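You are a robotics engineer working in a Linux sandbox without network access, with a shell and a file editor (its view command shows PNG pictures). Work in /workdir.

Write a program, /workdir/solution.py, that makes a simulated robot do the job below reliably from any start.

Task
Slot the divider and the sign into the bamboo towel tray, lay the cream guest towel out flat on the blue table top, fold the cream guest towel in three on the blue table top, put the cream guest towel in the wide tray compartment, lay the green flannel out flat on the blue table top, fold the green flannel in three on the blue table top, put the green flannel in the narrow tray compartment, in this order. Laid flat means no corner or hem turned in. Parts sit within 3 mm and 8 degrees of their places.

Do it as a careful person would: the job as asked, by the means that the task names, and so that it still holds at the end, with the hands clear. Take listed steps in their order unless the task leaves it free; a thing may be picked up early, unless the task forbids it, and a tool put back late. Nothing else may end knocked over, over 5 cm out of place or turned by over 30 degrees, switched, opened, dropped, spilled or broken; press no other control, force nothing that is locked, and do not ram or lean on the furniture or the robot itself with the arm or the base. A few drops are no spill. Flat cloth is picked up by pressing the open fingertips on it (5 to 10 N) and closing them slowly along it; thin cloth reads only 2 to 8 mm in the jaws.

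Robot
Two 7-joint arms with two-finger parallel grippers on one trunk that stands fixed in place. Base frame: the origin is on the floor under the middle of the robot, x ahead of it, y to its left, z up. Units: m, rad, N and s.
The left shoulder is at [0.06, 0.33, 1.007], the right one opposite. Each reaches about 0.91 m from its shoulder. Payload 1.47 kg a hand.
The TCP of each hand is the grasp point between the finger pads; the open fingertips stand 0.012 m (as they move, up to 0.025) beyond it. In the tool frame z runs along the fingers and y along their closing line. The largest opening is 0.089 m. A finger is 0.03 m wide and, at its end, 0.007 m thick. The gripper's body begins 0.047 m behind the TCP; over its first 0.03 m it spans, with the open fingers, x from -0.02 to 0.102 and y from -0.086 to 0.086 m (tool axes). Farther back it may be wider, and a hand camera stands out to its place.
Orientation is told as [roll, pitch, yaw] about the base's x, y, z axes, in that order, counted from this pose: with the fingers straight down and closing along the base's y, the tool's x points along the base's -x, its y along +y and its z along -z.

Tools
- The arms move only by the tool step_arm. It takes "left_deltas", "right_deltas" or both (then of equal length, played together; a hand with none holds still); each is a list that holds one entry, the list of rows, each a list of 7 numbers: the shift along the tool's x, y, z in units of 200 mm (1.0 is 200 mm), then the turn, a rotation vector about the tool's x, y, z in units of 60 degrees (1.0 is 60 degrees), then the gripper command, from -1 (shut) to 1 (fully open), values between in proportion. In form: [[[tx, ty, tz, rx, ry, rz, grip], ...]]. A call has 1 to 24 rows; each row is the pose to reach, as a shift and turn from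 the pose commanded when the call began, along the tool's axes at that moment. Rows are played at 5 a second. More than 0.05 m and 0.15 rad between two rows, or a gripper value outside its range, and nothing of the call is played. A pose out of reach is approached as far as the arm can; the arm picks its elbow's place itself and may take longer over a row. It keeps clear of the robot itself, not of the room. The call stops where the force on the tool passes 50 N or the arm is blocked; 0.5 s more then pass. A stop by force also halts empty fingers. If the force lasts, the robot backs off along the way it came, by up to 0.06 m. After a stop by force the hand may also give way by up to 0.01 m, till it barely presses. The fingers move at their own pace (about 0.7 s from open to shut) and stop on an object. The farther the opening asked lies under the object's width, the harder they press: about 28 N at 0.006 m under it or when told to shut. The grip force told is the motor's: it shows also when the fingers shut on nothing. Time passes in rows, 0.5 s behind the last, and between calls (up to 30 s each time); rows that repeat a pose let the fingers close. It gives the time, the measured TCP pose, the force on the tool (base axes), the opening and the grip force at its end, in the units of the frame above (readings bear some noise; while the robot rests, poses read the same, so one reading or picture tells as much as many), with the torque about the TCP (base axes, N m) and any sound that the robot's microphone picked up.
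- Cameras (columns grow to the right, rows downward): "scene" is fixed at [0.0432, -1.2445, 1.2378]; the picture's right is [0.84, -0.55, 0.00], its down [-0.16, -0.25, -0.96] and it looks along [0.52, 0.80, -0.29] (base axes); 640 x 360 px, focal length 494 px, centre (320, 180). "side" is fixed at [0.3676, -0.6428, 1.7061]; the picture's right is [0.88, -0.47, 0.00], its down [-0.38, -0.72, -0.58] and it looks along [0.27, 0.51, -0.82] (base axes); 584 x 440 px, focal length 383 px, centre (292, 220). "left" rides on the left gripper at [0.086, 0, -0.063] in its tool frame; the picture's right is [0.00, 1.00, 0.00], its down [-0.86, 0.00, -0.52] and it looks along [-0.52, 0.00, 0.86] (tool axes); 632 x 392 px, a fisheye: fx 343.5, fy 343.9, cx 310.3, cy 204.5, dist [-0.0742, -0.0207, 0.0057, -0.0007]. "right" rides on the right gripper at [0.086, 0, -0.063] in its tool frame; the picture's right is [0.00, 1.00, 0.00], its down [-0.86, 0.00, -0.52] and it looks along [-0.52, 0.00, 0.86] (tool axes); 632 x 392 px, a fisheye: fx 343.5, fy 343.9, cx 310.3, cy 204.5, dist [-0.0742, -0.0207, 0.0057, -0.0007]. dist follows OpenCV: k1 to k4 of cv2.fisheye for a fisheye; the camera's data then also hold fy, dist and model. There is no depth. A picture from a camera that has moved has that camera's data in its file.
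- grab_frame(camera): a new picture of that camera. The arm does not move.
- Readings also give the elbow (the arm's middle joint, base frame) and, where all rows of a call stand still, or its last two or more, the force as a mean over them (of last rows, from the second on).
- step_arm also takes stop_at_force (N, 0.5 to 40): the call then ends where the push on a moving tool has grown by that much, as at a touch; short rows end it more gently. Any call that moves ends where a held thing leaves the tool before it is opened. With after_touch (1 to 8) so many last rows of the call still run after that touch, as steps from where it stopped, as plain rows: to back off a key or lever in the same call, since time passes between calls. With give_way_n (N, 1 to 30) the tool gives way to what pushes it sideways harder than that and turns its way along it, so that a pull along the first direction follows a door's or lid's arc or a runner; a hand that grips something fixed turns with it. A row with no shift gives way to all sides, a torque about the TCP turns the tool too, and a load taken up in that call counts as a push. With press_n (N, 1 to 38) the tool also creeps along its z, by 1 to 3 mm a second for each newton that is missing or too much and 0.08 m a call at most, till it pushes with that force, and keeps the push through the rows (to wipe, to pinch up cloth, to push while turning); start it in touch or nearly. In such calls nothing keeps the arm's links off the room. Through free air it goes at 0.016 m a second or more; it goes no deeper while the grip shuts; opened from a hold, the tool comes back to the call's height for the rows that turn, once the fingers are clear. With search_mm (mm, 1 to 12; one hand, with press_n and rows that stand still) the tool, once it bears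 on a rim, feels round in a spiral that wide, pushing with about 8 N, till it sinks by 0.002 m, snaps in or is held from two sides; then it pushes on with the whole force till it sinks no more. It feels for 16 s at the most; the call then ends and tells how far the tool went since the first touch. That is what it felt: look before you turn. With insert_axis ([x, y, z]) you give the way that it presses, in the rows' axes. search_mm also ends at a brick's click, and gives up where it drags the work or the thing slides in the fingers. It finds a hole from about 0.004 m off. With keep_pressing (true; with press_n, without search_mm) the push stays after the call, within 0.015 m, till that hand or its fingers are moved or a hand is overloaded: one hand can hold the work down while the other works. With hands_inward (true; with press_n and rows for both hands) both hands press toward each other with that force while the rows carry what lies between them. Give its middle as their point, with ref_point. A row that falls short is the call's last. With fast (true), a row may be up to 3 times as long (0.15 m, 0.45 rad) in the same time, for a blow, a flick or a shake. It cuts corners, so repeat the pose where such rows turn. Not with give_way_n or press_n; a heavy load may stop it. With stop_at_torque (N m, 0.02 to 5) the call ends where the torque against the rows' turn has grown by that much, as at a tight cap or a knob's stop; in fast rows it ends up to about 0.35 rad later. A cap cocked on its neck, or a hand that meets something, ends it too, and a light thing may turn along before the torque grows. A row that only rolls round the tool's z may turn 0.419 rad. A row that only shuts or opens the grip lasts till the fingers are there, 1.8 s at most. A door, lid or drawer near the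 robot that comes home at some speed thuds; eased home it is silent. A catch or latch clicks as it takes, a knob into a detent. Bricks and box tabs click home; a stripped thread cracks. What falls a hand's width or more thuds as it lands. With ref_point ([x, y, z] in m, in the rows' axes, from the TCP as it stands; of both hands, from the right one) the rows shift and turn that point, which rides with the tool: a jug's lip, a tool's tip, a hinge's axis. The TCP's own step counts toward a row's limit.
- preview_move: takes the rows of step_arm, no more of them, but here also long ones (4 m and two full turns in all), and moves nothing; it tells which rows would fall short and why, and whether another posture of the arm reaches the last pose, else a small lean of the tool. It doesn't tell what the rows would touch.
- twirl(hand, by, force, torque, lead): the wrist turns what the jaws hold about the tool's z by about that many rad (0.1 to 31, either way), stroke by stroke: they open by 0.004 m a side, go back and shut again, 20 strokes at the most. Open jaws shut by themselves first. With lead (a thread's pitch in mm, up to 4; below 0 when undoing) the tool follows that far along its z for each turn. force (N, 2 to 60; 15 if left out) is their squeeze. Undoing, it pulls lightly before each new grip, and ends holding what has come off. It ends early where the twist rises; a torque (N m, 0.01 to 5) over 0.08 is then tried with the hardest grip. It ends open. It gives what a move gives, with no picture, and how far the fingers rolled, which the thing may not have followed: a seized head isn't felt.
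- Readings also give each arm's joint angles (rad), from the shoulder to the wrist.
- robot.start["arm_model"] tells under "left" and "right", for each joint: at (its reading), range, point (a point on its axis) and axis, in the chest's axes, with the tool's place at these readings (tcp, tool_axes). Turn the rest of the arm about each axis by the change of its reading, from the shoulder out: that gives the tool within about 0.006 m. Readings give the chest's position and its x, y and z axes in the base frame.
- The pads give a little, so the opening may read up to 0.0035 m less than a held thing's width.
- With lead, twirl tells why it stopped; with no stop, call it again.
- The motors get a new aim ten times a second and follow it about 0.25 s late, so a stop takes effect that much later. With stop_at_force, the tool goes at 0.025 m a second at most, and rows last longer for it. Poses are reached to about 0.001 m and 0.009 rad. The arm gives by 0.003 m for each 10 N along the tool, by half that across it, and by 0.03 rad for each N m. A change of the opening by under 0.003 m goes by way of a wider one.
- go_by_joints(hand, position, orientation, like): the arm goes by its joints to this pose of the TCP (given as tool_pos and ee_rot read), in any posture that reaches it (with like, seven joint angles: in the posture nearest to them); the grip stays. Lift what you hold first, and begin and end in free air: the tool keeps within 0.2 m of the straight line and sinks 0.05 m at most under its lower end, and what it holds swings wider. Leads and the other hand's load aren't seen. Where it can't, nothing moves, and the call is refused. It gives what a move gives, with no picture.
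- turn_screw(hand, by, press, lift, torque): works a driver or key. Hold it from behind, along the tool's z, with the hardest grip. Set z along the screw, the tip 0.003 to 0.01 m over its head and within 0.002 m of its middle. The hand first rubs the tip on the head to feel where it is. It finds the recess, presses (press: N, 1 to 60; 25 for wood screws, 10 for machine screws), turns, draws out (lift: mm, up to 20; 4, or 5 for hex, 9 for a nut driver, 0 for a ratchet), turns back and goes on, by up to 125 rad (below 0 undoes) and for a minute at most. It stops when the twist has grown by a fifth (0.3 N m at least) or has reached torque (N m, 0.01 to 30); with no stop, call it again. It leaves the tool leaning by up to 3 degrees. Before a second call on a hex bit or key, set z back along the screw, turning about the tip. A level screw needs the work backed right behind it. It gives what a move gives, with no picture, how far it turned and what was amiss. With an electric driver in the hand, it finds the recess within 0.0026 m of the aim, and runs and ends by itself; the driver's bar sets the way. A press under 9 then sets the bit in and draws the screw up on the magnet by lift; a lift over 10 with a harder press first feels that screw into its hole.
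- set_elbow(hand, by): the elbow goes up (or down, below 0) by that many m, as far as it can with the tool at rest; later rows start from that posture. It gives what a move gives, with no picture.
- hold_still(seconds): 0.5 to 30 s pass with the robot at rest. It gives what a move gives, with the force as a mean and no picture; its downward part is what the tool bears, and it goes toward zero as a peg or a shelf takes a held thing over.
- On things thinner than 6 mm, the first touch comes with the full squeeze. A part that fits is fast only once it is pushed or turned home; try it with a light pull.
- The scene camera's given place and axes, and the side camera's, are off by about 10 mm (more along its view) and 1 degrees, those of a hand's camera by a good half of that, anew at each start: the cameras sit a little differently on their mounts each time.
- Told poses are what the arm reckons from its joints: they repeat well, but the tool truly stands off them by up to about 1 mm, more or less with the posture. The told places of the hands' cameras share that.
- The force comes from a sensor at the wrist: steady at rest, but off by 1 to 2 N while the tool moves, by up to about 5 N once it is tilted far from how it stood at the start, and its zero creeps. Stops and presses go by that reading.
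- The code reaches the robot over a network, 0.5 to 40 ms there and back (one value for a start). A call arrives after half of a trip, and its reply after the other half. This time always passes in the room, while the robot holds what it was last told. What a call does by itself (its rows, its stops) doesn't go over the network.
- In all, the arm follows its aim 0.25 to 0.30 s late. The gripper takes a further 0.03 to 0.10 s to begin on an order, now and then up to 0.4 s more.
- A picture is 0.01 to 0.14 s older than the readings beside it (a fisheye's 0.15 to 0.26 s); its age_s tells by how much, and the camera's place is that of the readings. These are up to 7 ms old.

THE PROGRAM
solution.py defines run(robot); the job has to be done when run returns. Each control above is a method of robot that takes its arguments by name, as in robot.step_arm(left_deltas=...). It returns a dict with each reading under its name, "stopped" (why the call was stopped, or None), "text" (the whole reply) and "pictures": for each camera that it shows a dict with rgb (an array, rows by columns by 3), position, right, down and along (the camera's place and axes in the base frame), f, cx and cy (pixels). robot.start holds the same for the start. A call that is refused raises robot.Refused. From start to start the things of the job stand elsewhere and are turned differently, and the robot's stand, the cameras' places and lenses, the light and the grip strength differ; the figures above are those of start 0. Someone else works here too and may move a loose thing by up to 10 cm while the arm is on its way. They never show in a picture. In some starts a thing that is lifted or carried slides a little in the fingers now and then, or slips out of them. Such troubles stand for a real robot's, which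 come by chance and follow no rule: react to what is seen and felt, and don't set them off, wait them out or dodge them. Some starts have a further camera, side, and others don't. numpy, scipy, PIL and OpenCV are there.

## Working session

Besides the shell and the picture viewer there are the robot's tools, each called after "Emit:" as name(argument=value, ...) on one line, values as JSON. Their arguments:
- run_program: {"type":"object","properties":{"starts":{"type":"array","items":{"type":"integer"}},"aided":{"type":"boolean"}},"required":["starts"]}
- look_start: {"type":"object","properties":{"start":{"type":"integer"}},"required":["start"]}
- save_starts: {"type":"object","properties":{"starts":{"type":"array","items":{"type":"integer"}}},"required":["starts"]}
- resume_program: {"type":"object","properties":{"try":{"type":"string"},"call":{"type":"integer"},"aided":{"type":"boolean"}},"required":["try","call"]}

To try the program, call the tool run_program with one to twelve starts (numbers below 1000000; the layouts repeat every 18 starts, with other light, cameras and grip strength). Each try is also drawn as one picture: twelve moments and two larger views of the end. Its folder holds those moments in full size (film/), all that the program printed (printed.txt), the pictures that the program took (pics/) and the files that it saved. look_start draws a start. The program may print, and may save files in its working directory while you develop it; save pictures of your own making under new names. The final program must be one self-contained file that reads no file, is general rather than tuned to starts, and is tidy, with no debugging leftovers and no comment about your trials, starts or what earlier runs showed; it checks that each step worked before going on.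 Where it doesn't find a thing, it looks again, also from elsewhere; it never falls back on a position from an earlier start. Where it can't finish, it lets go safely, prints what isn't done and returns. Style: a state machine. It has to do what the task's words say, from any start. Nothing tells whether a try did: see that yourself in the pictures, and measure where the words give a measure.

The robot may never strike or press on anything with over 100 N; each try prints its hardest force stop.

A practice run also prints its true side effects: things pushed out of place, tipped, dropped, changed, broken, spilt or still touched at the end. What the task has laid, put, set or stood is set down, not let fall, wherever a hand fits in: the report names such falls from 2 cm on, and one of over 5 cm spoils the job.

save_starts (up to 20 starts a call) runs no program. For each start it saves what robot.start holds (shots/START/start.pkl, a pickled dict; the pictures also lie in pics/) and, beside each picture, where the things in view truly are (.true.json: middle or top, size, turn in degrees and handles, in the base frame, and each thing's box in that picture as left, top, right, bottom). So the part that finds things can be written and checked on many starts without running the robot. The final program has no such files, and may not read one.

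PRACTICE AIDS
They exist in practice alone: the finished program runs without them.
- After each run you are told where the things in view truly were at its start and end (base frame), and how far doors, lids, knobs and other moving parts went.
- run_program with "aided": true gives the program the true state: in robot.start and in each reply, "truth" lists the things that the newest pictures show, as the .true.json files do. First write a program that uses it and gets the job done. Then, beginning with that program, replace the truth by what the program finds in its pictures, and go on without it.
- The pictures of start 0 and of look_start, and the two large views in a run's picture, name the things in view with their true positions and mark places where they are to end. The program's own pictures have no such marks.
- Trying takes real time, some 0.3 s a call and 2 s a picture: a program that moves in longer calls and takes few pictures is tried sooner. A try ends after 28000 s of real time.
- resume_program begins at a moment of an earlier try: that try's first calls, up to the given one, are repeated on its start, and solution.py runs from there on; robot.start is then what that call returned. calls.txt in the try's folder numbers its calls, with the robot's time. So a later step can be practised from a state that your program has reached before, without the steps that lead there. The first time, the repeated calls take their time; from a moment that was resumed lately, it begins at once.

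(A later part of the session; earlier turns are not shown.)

View /workdir/pics/m.png

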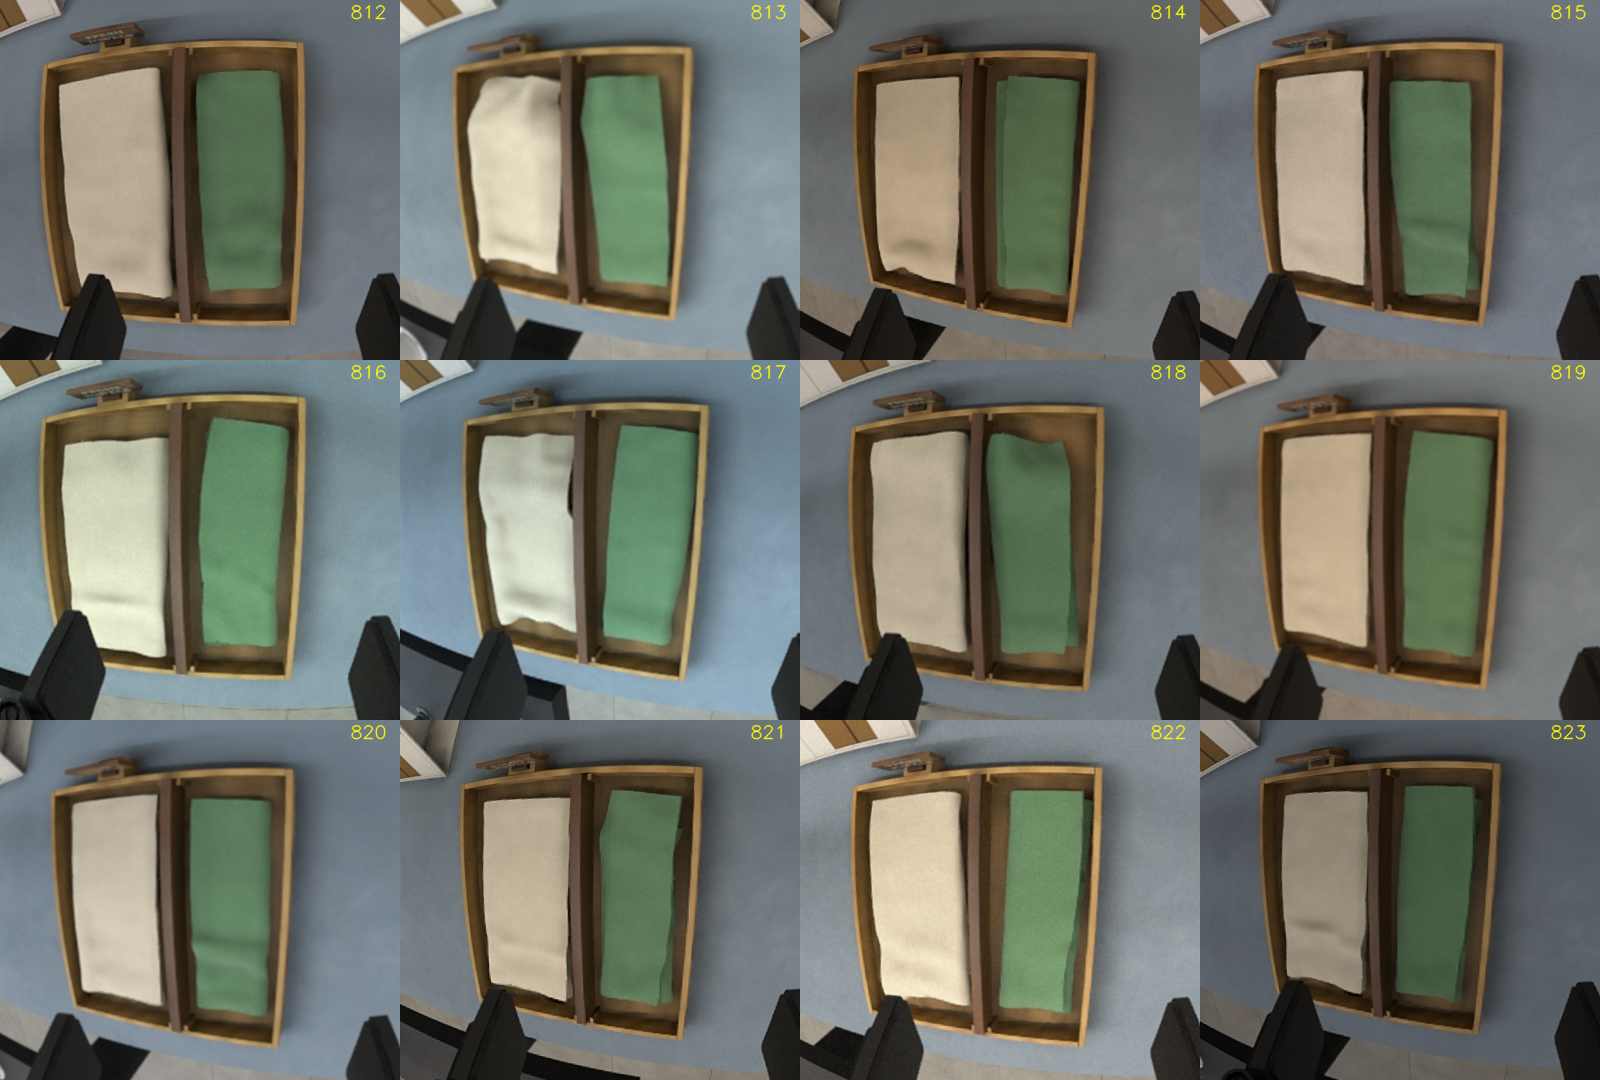

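View /workdir/pics/s1.png

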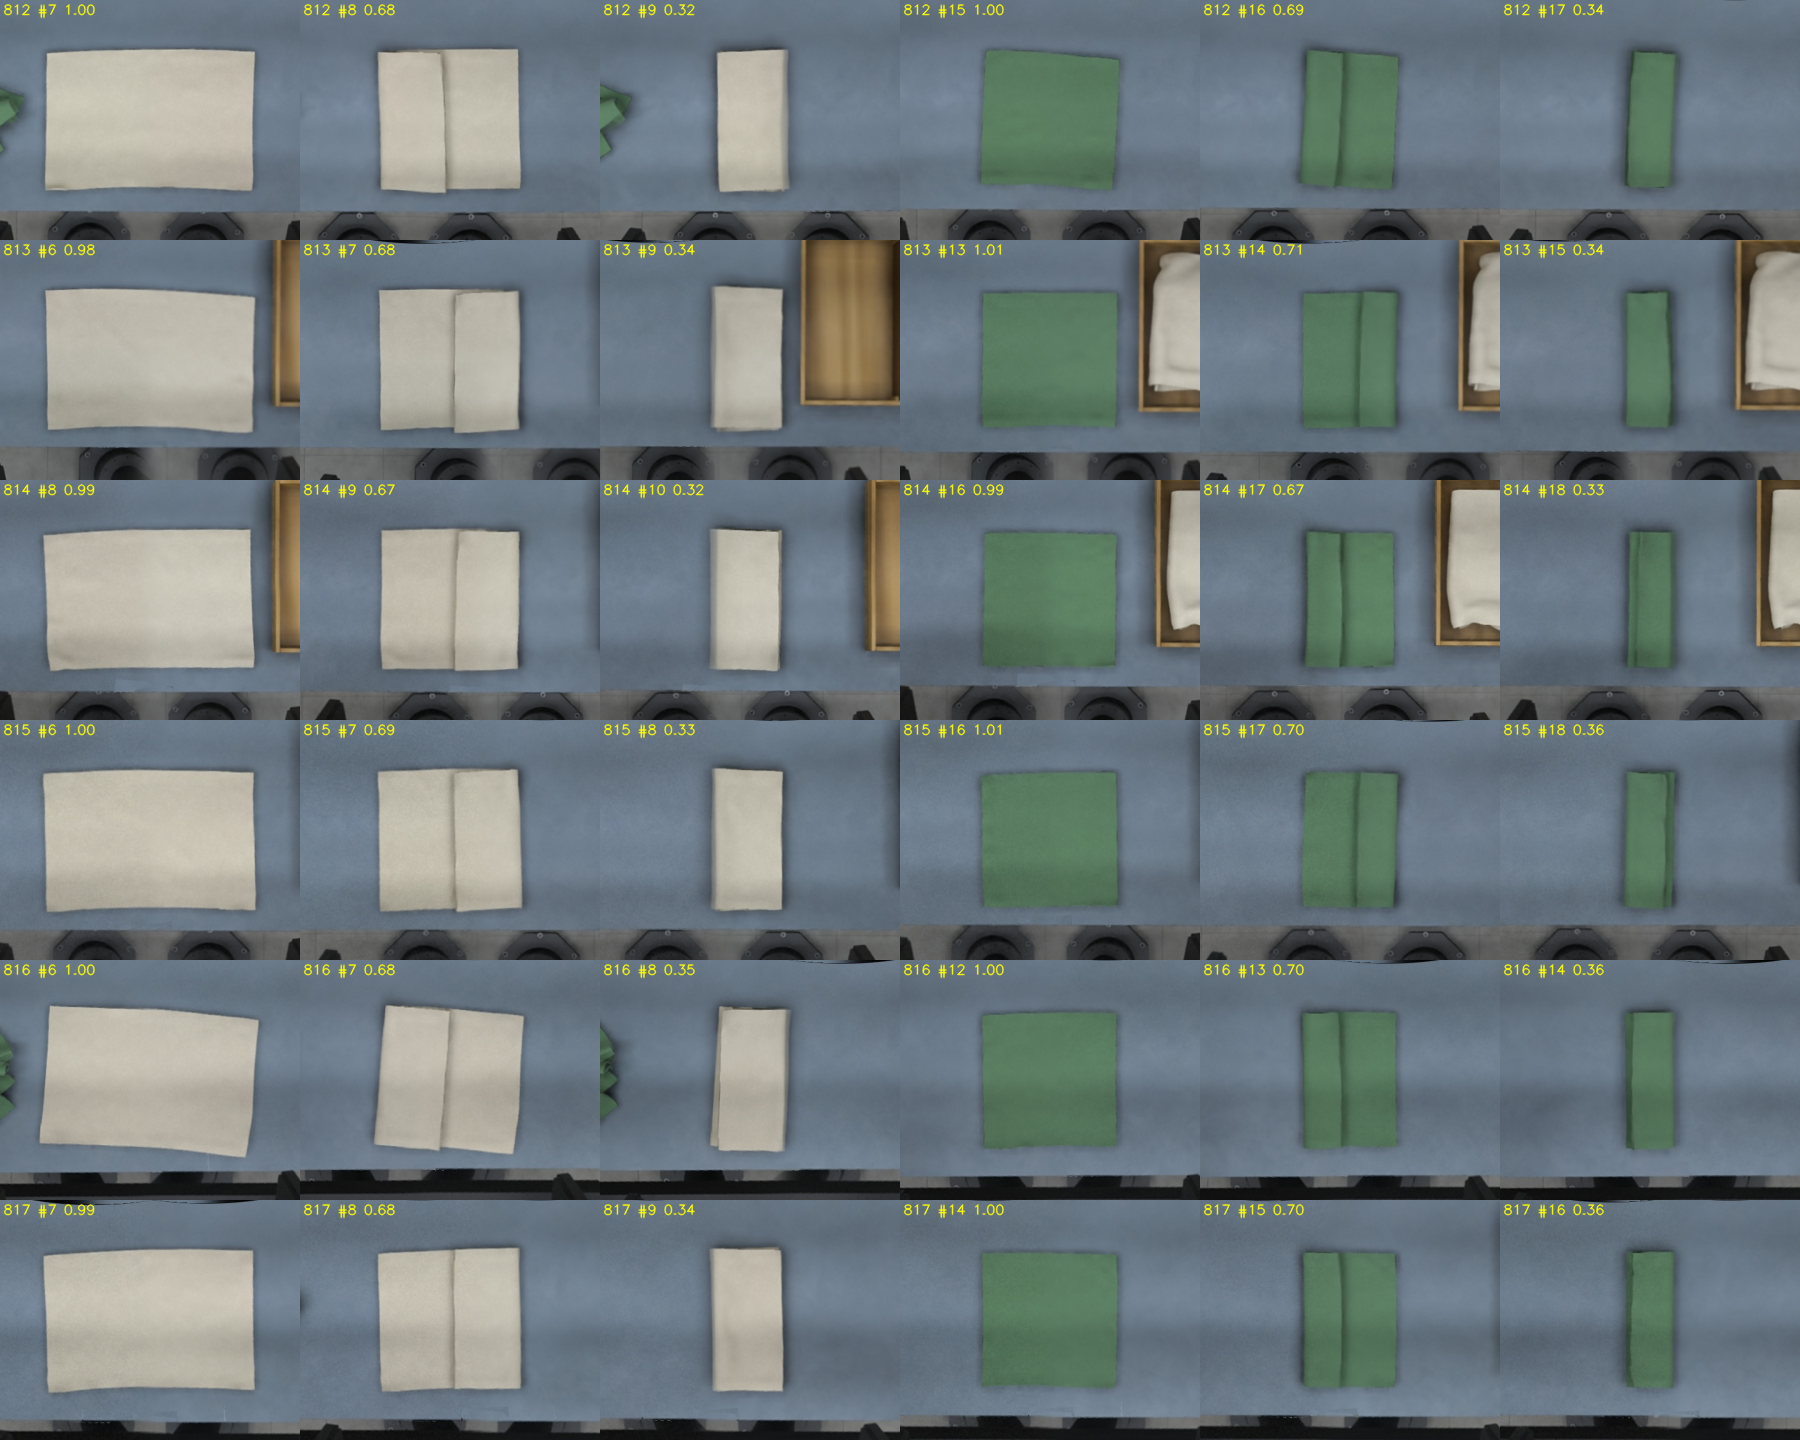

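View /workdir/pics/s2.png

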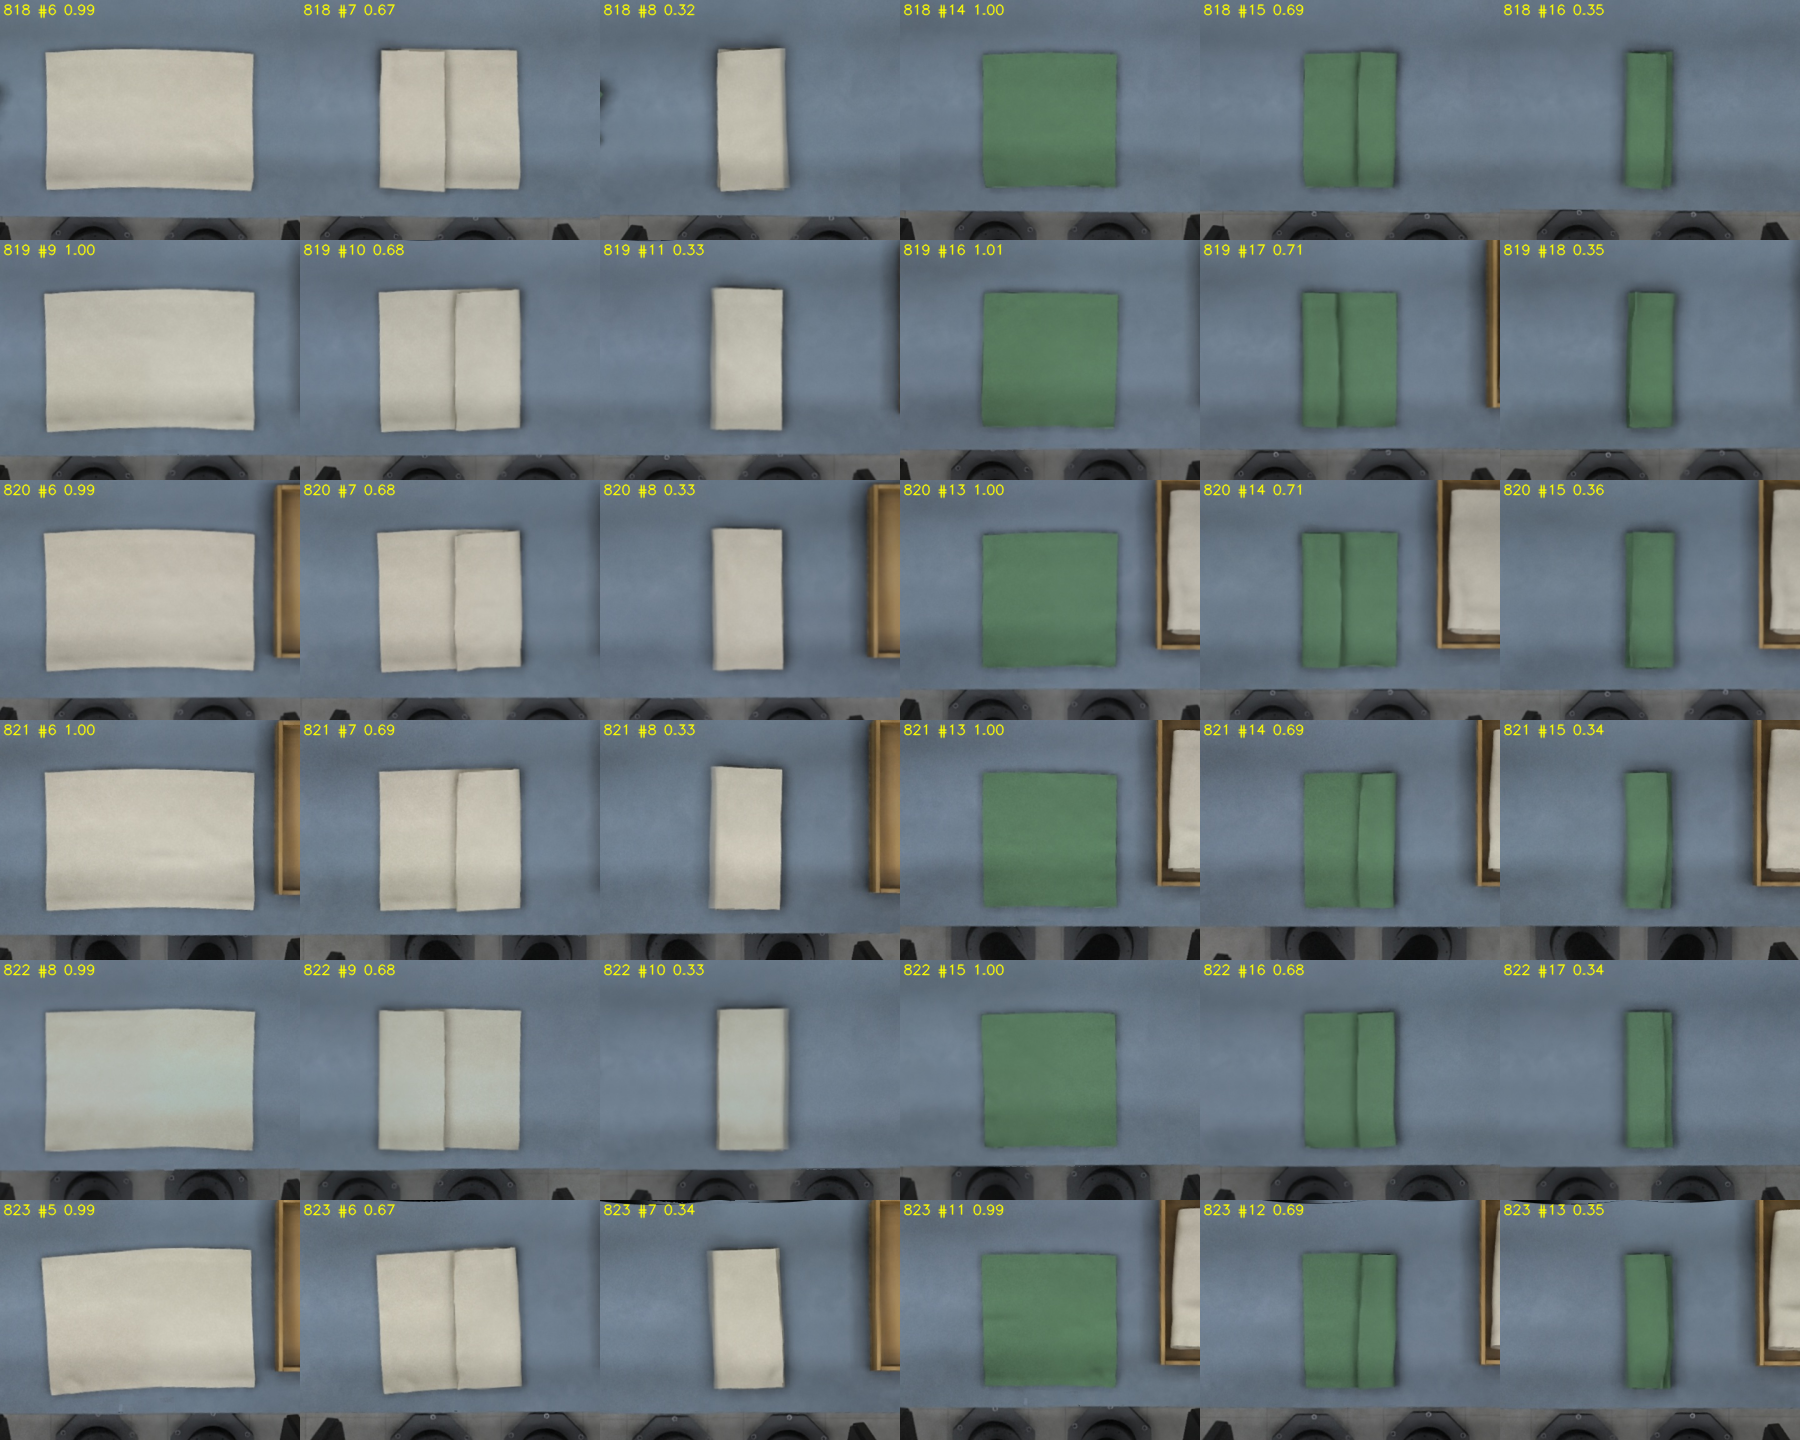

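```bash
cd /workdir; ls start0 start0/pics; grep -rn -i "goal\|to end\|place" shots/0/pics/*.true.json 2>/dev/null | head -5 | cut -c1-600
```

```text
start0:
pics

start0/pics:
000_left.json
000_left.png
000_right.json
000_right.png
000_scene.json
000_scene.png
000_side.json
000_side.png
```

```bash
cd /workdir && for s in 044_start809 045_start818 045_start821; do echo == $s; grep -n -i "left the tool\|thud" runs/$s/calls.txt | cut -c1-260; done; head -5 runs/045_start818/calls.txt | cut -c1-250; echo; grep -c -i "left the tool" runs/04[45]_start*/calls.txt
```

```text
== 044_start809
== 045_start818
== 045_start821
1 4.6 s go_by_joints
2 8.8 s go_by_joints
3 10.3 s step_arm
4 10.3 s grab_frame
5 10.3 s grab_frame

runs/044_start800/calls.txt:0
runs/044_start801/calls.txt:0
runs/044_start802/calls.txt:0
runs/044_start803/calls.txt:0
runs/044_start804/calls.txt:0
runs/044_start805/calls.txt:0
runs/044_start806/calls.txt:0
runs/044_start807/calls.txt:0
runs/044_start808/calls.txt:0
runs/044_start809/calls.txt:0
runs/044_start810/calls.txt:0
runs/044_start811/calls.txt:0
runs/045_start812/calls.txt:0
runs/045_start813/calls.txt:0
runs/045_start814/calls.txt:0
runs/045_start815/calls.txt:0
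runs/045_start816/calls.txt:0
runs/045_start817/calls.txt:0
runs/045_start818/calls.txt:0
runs/045_start819/calls.txt:0
runs/045_start820/calls.txt:0
runs/045_start821/calls.txt:0
runs/045_start822/calls.txt:0
runs/045_start823/calls.txt:0
```

```bash
cd /workdir && cat src/g_cloth.py
```

```text
# ---------------------------------------------------------------- the cloths

PINCH_Z = TABLE_Z + 0.029      # the TCP's height when the fingers press on one layer


@dataclass
class Pinch:
    """The open hand's pose, the side whose finger stays still, and the way that the hem runs to the other hand."""
    pose: Pose
    inward: np.ndarray
    hem: np.ndarray = None

    def closing(self, pose, share):
        return pose.but(opening=self.pose.opening * (1 - share), shift=(*(self.inward * share * self.pose.opening / 2), 0))


class Pair:
    """Both hands' pinches of a cloth, and how they turn to hold it square before the robot."""

    def __init__(self, *pinches):
        self.pinches = dict(zip(HANDS, pinches))
        self.shut = {hand: pinch.closing(pinch.pose, 1) for hand, pinch in self.pinches.items()}
        left, right = (self.shut[hand].p[:2] for hand in HANDS)
        self.middle, self.span = at_height((left + right) / 2, TABLE_Z + 0.12), norm(left - right) - 0.01
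        self.slew = wrap(PI / 2 - heading(left - right))
        self.twist = {hand: self.slew + wrap(heading(SIDE[hand] * (right - left)) - heading(pinch.hem))
                      for hand, pinch in self.pinches.items()}

    def poses(self, middle, span, turned=1.0):
        half = span / 2 * vec(*along(PI / 2 - (1 - turned) * self.slew), 0)
        return {hand: wrist_free(hand, Pose(middle + SIDE[hand] * half, pose.yaw + turned * self.twist[hand], opening=0))
                for hand, pose in self.shut.items()}

    def rising(self, top):
        return [self.poses(self.middle + s * (top - self.middle), self.span, s) for s in np.linspace(0, 1, 6)]

    def ease(self, top, last):
        """From 0 to 1: how well the hands can lift the cloth to the top and lay it down to the last place."""
        opened_up = {hand: pinch.pose for hand, pinch in self.pinches.items()}
        if any(clearance(poses) < 0.02 for poses in (opened_up, self.shut, *self.rising(top))):
            return 0
        laid = self.poses(last, self.span)
        return math.exp(-sum(2 * norm(pinch.pose.lean) + 2 * abs(pinch.pose.yaw + self.twist[hand] - laid[hand].yaw)
                             + abs(pinch.hem @ pinch.inward) for hand, pinch in self.pinches.items()))


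class Folder:
    """Finds a cloth, lays it out, folds it and puts it into its compartment."""

    def __init__(self, scene, cloth, pictures):
        self.scene, self.body, self.cloth = scene, scene.body, cloth
        self.shape = find_cloth(cloth, scene.table, pictures)
        self.spot = self.shape and self.shape.centre
        self.diagonal = math.hypot(cloth.length, cloth.width)
        self.luck = np.random.default_rng(0)        # varies close choices, so that a poor one is not made over and over
        self.misses = []        # where pinches have missed since the cloth was last lifted

    def locate(self):
        scene = self.scene
        for variant in (0, 1, 0, 1):
            close = self.spot is not None
            pictures = scene.look_around(self.spot, height=0.42) if close else scene.look_all_over(variant)
            self.shape = find_cloth(self.cloth, scene.table, pictures)
            was, self.spot = self.spot, self.shape and self.shape.centre
            if self.shape and close and norm(self.spot - was) < 0.15:
                for tip in self.shape.tips:
                    tip.merit *= 0.15 ** sum(norm(tip.point - xy) < 0.05 for xy in self.misses)
                show(self)  #DBG
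                return pictures
        raise Setback(f"the {self.cloth.name} is not in sight")

    def plan_pinch(self, hand, xy, yaw, opening, inward=(0, 0), travel=0.0):
        """A pinch, or None. It leans as its reach needs, also after a travel inward, but so that both fingertips touch."""
        if xy[0] < self.scene.table.low[0] + 0.012 or norm(xy - SHOULDER[hand][:2]) < 0.24:
            return None
        upright = Pose((*xy, PINCH_Z), yaw, opening=opening)
        away = unit(xy - SHOULDER[hand][:2])
        pad = along(yaw) * np.sign(along(yaw) @ away)
        for lean in np.arange(0, 0.56, 0.05):
            pose = upright.but(lean=min(lean, 0.1) * away + max(0, lean - 0.1) * pad)
            ends = pose, pose.but(shift=(*(vec(*inward) * (travel + opening / 2)), 0.02))
            if all(overreach(hand, end) <= 0 and not self.scene.near_leaflet(end) for end in ends):
                return Pinch(pose, vec(*inward))
        return None

    def tip_pinches(self, hand, tip, toward):
        """The ways to pinch a tip, first those over the side that runs toward a point."""
        sides = sorted(tip.sides, key=lambda side: -side @ (toward - tip.point))
        for side, other in (sides, sides[::-1]):
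            inward = left_of(side) * np.sign(left_of(side) @ other)
            slant = np.clip((side @ other) / (inward @ other), -0.5, 1.2)
            xy = tip.point + 0.019 * inward + 0.02 * (1 + slant) * side
            if self.scene.over_tray(xy + np.outer((-0.02, 0.02), inward), 0.028).any():
                continue
            middle = mid_yaw(hand, xy)
            for turn in sorted((wrap(heading(way * side) - middle) for way in (1, -1)), key=abs):
                if abs(turn) < 2.6 and (pinch := self.plan_pinch(hand, xy, middle + turn, 0.038, inward)):
                    yield Pinch(pinch.pose, inward, sides[0])

    def middle_pinch(self, hands=HANDS):
        """A wide pinch well inside the cloth, and its hand. Near a wall of the tray, the jaws close along that wall."""
        outline = self.shape.outline[::5].astype(np.float32)
        points = grid(outline.min(0), outline.max(0), 0.01).reshape(-1, 2)
        depth = np.array([cv2.pointPolygonTest(outline, tuple(p), True) for p in points])
        room = np.minimum(depth, self.scene.to_wood(points).max(-1) - 0.04)
        points, room = points[room > 0.005], room[room > 0.005]
        for xy in points[np.argsort(self.luck.normal(-room, 0.003))]:
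            hand, to_wood = min(hands, key=lambda h: norm(xy - SHOULDER[h][:2])), self.scene.to_wood(xy)
            yaw = heading(xy - SHOULDER[hand][:2]) + SIDE[hand] * PI
            if to_wood.min() < 0.05:
                yaw = heading(self.scene.tray[:2, 0]) + SIDE[hand] * (PI / 2, PI)[to_wood.argmax()]
            if pinch := self.plan_pinch(hand, xy, yaw, 0.055):
                return hand, pinch
        raise Setback(f"the {self.cloth.name} is out of reach")

    def approach(self, pinches, height):
        waiting = {OTHER[hand]: aside(OTHER[hand], pinch.pose.p[1]) for hand, pinch in pinches.items()}
        self.body.hurry({**waiting, **{hand: pinch.pose.but(z=TABLE_Z + 0.16) for hand, pinch in pinches.items()}},
                        {**waiting, **{hand: pinch.pose.back(height) for hand, pinch in pinches.items()}})

    def pinch(self, pinches, height, force=7):
        """Feels down to the cloth from a height, presses the fingertips on it and closes them."""
        body = self.body
        show(self, {h: p.pose for h, p in pinches.items()})  #DBG
        self.approach(pinches, height)
        body.play({hand: [body.aim[hand]] * int(height / 0.003 + 3) for hand in pinches}, press_n=force)
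        shares = np.r_[0, 0, np.linspace(0, 1, 7), 1]
        body.play({hand: [pinch.closing(body.aim[hand], s) for s in shares] for hand, pinch in pinches.items()}, press_n=force)
        st(body, "pinch", pinches); log("joints", *[body.last[h + "_joint angles"] for h in HANDS])  #DBG
        missed = [pinch.pose.p[:2] for hand, pinch in pinches.items() if not body.holds(hand) or body.opening(hand) > 0.03]
        self.misses = self.misses + missed if missed else []
        if missed:
            raise Setback(f"a pinch missed the {self.cloth.name}")

    def release(self, hands, opening, away):
        body = self.body
        body.grip(hands, opening)
        body.move(*({hand: body.aim[hand].but(shift=(*away, z)) for hand in hands} for z in (0.035, 0.1)))

    def move_aside(self):
        """Slides the heap to the table's end, to make room."""
        body, table = self.body, self.scene.table
        hand, pinch = self.middle_pinch(["left"])
        self.pinch({hand: pinch}, 0.06)
        start = body.aim[hand]
        shift = vec(table.low[0] + 0.17 - self.spot[0], table.high[1] - 0.025 - self.shape.outline[:, 1].max())
        self.spot = self.spot + shift
        body.go(hand, *(start.but(shift=(*(s * shift), z)) for s, z in ((0, 0.04), (1, 0.04), (1, 0.01))))
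        self.release([hand], 0.07, (0, 0))

    def drag_out(self):
        """Lifts the cloth by one point until it hangs free, and draws it out along the table."""
        body, scene, shape = self.body, self.scene, self.shape

        def appeal(choice):
            tip, hand, pinch = choice
            return tip.merit * norm(tip.point - shape.centre) ** 3 * self.luck.lognormal(0.3 * SIDE[hand] - 2 * norm(pinch.pose.lean), 0.3)

        choices = [(tip, hand, pinch) for tip in shape.tips for hand in HANDS for pinch in self.tip_pinches(hand, tip, shape.centre)]
        hand, pinch = max(choices, key=appeal)[1:] if choices else self.middle_pinch()
        self.pinch({hand: pinch}, 0.04 if choices else 0.065)
        start, hang = body.aim[hand], self.diagonal - 0.025
        x, last = scene.table.low[0] + 0.21, scene.centred(hang) - hang / 2 + 0.04
        first = min(last + hang + 0.1, scene.room()[1], SHOULDER[hand][1] + 0.62)
        way = [start.but(z=TABLE_Z + 0.2), start.but(z=TABLE_Z + hang + 0.06, shift=(x - start.p[0], 0, 0))]
        way += [Pose((x, first + s * (last - first), PINCH_Z + 0.01 + hang * (1 - drop)), start.yaw, opening=0)
                for s, drop in ((0, 0), (0.35, 0.17), (0.65, 0.5), (1, 1))]
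        self.spot = vec(x, last + hang / 2)
        waiting = aside(OTHER[hand], min(last, start.p[1]) if hand == "left" else max(first, start.p[1]))
        body.move(*({hand: wrist_free(hand, pose), OTHER[hand]: waiting} for pose in way))
        st(body, "dragged", [hand])  #DBG
        self.release([hand], 0.035, (0, -0.01))

    def promise(self, a, b):
        """How likely it is that two tips are the ends of a hem, best of a long one."""
        cloth, distance = self.cloth, norm(a.point - b.point)
        if distance > cloth.length + 0.025:
            fit = 0.05
        elif distance > cloth.length - 0.06 and self.shape.straight_between(a, b):
            fit = 3
        else:
            fit = min(1, distance / cloth.width)
        return a.merit * b.merit * fit * (8 if a.on_diagonal != b.on_diagonal else 1)

    def spreading_places(self, span):
        """Where the middle between the hands is to be: for drawing the cloth taut, and at last on the table."""
        cloth, near = self.cloth, self.scene.table.low[0]
        return (vec(near + 0.24, self.scene.centred(cloth.length + 0.02), PINCH_Z + min(cloth.length, self.diagonal - 0.5 * span) + 0.03),
                vec(max(near + 0.075, 0.31), self.scene.centred(max(span, cloth.width - 0.03) + 0.05), PINCH_Z + 0.009))

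    def best_pair(self):
        """The most promising way to take the cloth by two tips: its score and the Pair, if there is one."""
        ranked = [(self.promise(a, b) * self.luck.lognormal(0, 0.3), a, b) for a, b in itertools.permutations(self.shape.tips, 2)
                  if norm(a.point - b.point) > 0.17 and unit(a.point - b.point)[1] > -0.15]
        best = (0, None)
        for promise, a, b in sorted(ranked, key=lambda choice: -choice[0]):
            if promise > best[0]:
                for pinches in itertools.product(self.tip_pinches("left", a, b.point), self.tip_pinches("right", b, a.point)):
                    pair = Pair(*pinches)
                    best = max(best, (promise * pair.ease(*self.spreading_places(pair.span)), pair), key=lambda choice: choice[0])
        log("pair", best[0])  #DBG
        return best

    def spread(self, pair):
        """Lifts the cloth by two tips, draws it taut between them, and lays it down toward the robot."""
        body, cloth = self.body, self.cloth
        self.pinch(pair.pinches, 0.025)
        top = self.spreading_places(pair.span)[0]
        self.spot = top[:2] - (0.04, 0)
        body.move(*pair.rising(top), hold=4)
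        span = self.draw_taut(pair, top)
        hang = cloth.width if span > 0.75 * cloth.length else cloth.length
        last = self.spreading_places(span)[1]
        first = vec(self.scene.leaflet_front(last[1] + vec(-span, span) / 2) - 0.045, last[1], PINCH_Z + hang - 0.01)
        body.move(pair.poses(first + (0, 0, 0.01), span), pair.poses(first, span), step=0.03, hold=3)
        # Where the table is not deep enough, the spare length goes into a pleat rather than into a turned hem.
        roomy = first[0] - last[0] > hang + 0.01
        way = ((0.35, 0.17), (0.6, 0.44), (0.85, 0.78), (1, 1)) if roomy else ((0.33, 0.17), (0.42, 0.35), (0.42, 0.85), (1, 1))
        body.move(*(pair.poses(first + (last - first) * (s, 0, drop), span) for s, drop in way), step=0.038)
        st(body, "laid")  #DBG
        self.release(HANDS, 0.03, (-0.02, 0))

    def draw_taut(self, pair, middle):
        """Parts the hands in small steps until the cloth pulls. Gives the span at which it is just straight."""
        def pull():
            return -sum(SIDE[hand] * self.body.last[hand + "_mean force"][1] for hand in HANDS) / 2

        slack, span = pull(), pair.span
        F = []  #DBG
        while span < self.diagonal - 0.05:
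            span += 0.018
            self.body.move(pair.poses(middle, span), hold=2)
            F.append(round(pull() - slack, 2))  #DBG
            if not all(self.body.holds(hand) for hand in HANDS):
                raise Setback(f"the {self.cloth.name} slipped from a hand")
            if pull() - slack > 0.6:
                break
        log("taut", pair.span, span, F)  #DBG
        return span - min(0.014, 0.004 + 0.004 * (pull() - slack))

    def folds_shown(self, first_side):
        """How many folds the cloth shows if it lies as a neat, smooth rectangle, else None."""
        cloth, shape = self.cloth, self.shape
        if shape.cover > 0.8:
            return 0 if self.is_laid_out(cover=0.965, slack=0.016, bite=0.011) else None
        folds = 1 if shape.cover > 0.52 else 2
        neat = shape.is_rectangle(cloth.width, cloth.length * (3 - folds) / 3, 0.022, 0.022)
        return folds if neat and not shape.is_creased(first_side if folds == 1 else -first_side, folds) else None

    def is_laid_out(self, cover, slack, bite):
        """Whether the cloth lies wholly on the table top and shows its full size, within these bounds."""
        return (self.shape.cover > cover and self.shape.outline[:, 0].min() > self.scene.table.low[0] + 0.012
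                and self.shape.is_rectangle(self.cloth.width, self.cloth.length, slack, bite))

    def fold(self, side, folds_before):
        """Lays a third of the cloth over, by the two corners on its left (side 1) or right (-1)."""
        body, cloth = self.body, self.cloth
        own = "left" if side > 0 else "right"
        corners = self.shape.quadrangle()
        near, far = corners[:, (side + 1) // 2]
        if self.scene.over_tray([near, far], 0.028).any():
            return self.slide(1, 0.04)
        hem, wide = unit(far - near), norm(corners[:, 1] - corners[:, 0], axis=1).mean()
        inward = -side * left_of(hem)
        flap = min(wide / 2, wide - cloth.length / 3) if folds_before else cloth.length / 3
        travel = 2 * flap - 0.08 + 0.013 * folds_before
        # The outer finger starts just off the hem: a hem that is doubled up in the jaws stays turned back when they open.
        points = {own: self.shape.edge_near(far - 0.022 * hem), OTHER[own]: self.shape.edge_near(near + 0.022 * hem)}
        pinches = {}
        for hand, xy in points.items():
            plan = hand, xy + 0.015 * inward, nearest(heading(hem), SIDE[hand] * PI), 0.034, inward
            pinches[hand] = self.plan_pinch(*plan, travel) or self.plan_pinch(*plan, travel / 2)
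        if not all(pinches.values()):
            return self.slide(-1 if self.spot[1] > 0 else 1)
        self.pinch(pinches, 0.008)
        rise = 0.014 + 0.007 * folds_before
        arc = [(*(inward * travel * (1 - math.cos(a)) / 2), 0.39 * travel * math.sin(a) + rise * a / PI)
               for a in np.linspace(0, PI, 15)[1:]]
        log("leans", [(p.pose.lean, leaning(h, body.aim[h].but(shift=arc[-1])).lean) for h, p in pinches.items()])  #DBG
        body.play({hand: [leaning(hand, pose.but(shift=shift)) for shift in arc] for hand, pose in body.aim.items()})
        st(body, "over")  #DBG
        self.release(HANDS, 0.03, 0.02 * inward)

    def slide(self, side, distance=0.16):
        """Draws the cloth to its left (side 1) or right (-1) under the fingertips, as far as there is room."""
        body, corners = self.body, self.shape.quadrangle()
        edge = corners[:, (side + 1) // 2]
        distance = min(distance, *side * (self.scene.room()[(side + 1) // 2] - edge[:, 1]))
        hand = "left" if side > 0 else "right"
        touch = self.plan_pinch(hand, edge.mean(0) - (0, side * 0.03), SIDE[hand] * PI / 2, 0.07)
        if touch is None or distance < 0.02:
            raise Setback(f"there is no way to slide the {self.cloth.name}")
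        self.approach({hand: touch}, 0.015)
        way = np.r_[np.zeros(10), np.linspace(0, side * distance, 14)]
        body.play({hand: [body.aim[hand].but(shift=(0, y, 0)) for y in way]}, press_n=7)
        self.spot = self.spot + (0, side * distance)
        body.go(hand, body.aim[hand].but(shift=(0, 0, 0.1)))

    def near_end(self):
        """Where the folded cloth is taken, and the way from there to its far end."""
        near, far = self.shape.quadrangle().mean(1)
        return near + 0.03 * unit(far - near), unit(far - near)

    def stow(self):
        """Lifts the folded cloth by its near end, stands its far end in the compartment and lays it down."""
        body, scene = self.body, self.scene
        hand = scene.hand_at_tray()
        xy, ahead = self.near_end()
        pinch = self.plan_pinch(hand, xy, heading(ahead) + SIDE[hand] * PI / 2, 0.06, ahead)
        if pinch is None:
            return self.slide(SIDE[hand])
        self.pinch({hand: pinch}, 0.06 if scene.over_tray(xy, 0.03) else 0.025, force=9)
        self.spot = None
        up = [body.aim[hand].but(shift=(self.cloth.width - 0.055) * vec(*(ahead * (1 - math.cos(a))), math.sin(a)))
              for a in np.linspace(0, 0.46 * PI, 13)[1:]]
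        body.go(hand, *up, up[-1].but(shift=(0, 0, 0.08)))
        offset, play = 0, np.ptp(self.cloth.bay) / 2 - self.cloth.length / 6
        for attempts_left in (3, 2, 1, 0):
            above, *down, end = self.way_in(hand, offset)
            body.go(hand, above, step=0.025, hold=4)
            tray = fit_tray([scene.look(hand)], scene.tray)
            peek(self, hand, "above")  #DBG
            if attempts_left and tray is not None and norm((tray - scene.tray)[:2, 3]) > 0.01:
                scene.tray = on_table(*tray[:2, 3], heading(tray[:2, 0]))
                continue
            body.go(hand, *down, step=0.022)
            miss = self.off_middle(scene.look(hand))
            log("miss", miss); peek(self, hand, "half")  #DBG
            if abs(miss) < 0.7 * play or not attempts_left:
                break
            offset = np.clip(offset - miss, -0.04, 0.04)
            body.go(hand, *down[-2::-1], above)
        body.go(hand, end, step=0.03)
        st(body, "laid in", [hand])  #DBG
        self.spot = moved(scene.tray, (0, np.mean(self.cloth.bay), 0))[:2]
        body.go(hand, *(end.but(opening=0.05 * s, shift=-0.015 * s * scene.tray[:3, 0]) for s in (0.25, 0.5, 0.75, 1)))
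        body.go(hand, body.aim[hand].but(shift=(0, 0, 0.1)))

    def way_in(self, hand, offset):
        """The hand's poses: over the compartment, on the way down till the cloth is half laid, and at the end."""
        far, hang = self.cloth.width / 2, self.cloth.width - 0.05
        way = ((far - 0.05, offset, hang + 0.065), (far - 0.04, offset, hang + 0.015), (far - 0.02, offset, hang - 0.01),
               (far - 0.55 * hang, 0.6 * offset, 0.52 * hang), (far - hang + 0.007, 0.3 * offset, 0))
        points = moved(self.scene.tray, np.add(way, (0, np.mean(self.cloth.bay), PINCH_Z - TABLE_Z + TRAY_FLOOR + 0.014)))
        ahead = self.scene.tray[:2, 0]      # a lean to the side would make the cloth hang askew
        poses = [leaning(hand, Pose(point, heading(ahead) + SIDE[hand] * PI / 2, opening=0), ahead) for point in points]
        return [pose.but(shift=(*(-0.03 * pose.lean), 0)) for pose in poses]

    def off_middle(self, picture):
        """How far the far end of the half-laid cloth lies to the left of its compartment's middle."""
        cells = grid((0.085, -0.12), (0.14, 0.121), 0.002)
        points = moved(self.scene.tray, at_height(cells + (0, np.mean(self.cloth.bay)), 0.025))
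        share = shown([picture], self.cloth.colour, points)[0]
        return (share * cells[..., 1]).sum() / (share.sum() + 1)

    def is_in_place(self, pictures):
        cloth, tray = self.cloth, self.scene.tray
        inside = grid((-TRAY_HALF_INSIDE, cloth.bay[0]), (TRAY_HALF_INSIDE, cloth.bay[1]), 0.004)
        covered = (shown(pictures, cloth.colour, moved(tray, at_height(inside, 0.02)))[0] > 0.4).sum() * 0.004 ** 2
        around = grid((-0.3, -0.3), (0.3, 0.3), 0.004)
        beyond = (abs(around - (0, np.mean(cloth.bay))) > (TRAY_HALF_INSIDE + 0.005, np.ptp(cloth.bay) / 2 + 0.005)).any(-1)
        at_rim = opened(shown(pictures, cloth.colour, moved(tray, at_height(around, TRAY_RIM)))[0] > 0.7, 1)
        spilt = ndimage.binary_propagation(at_rim & ~beyond, mask=at_rim)[beyond].sum() * 0.004 ** 2
        log("stowed", covered / (cloth.length * cloth.width / 3), spilt)  #DBG
        return covered > 0.8 * cloth.length * cloth.width / 3 and spilt < 0.0004
```

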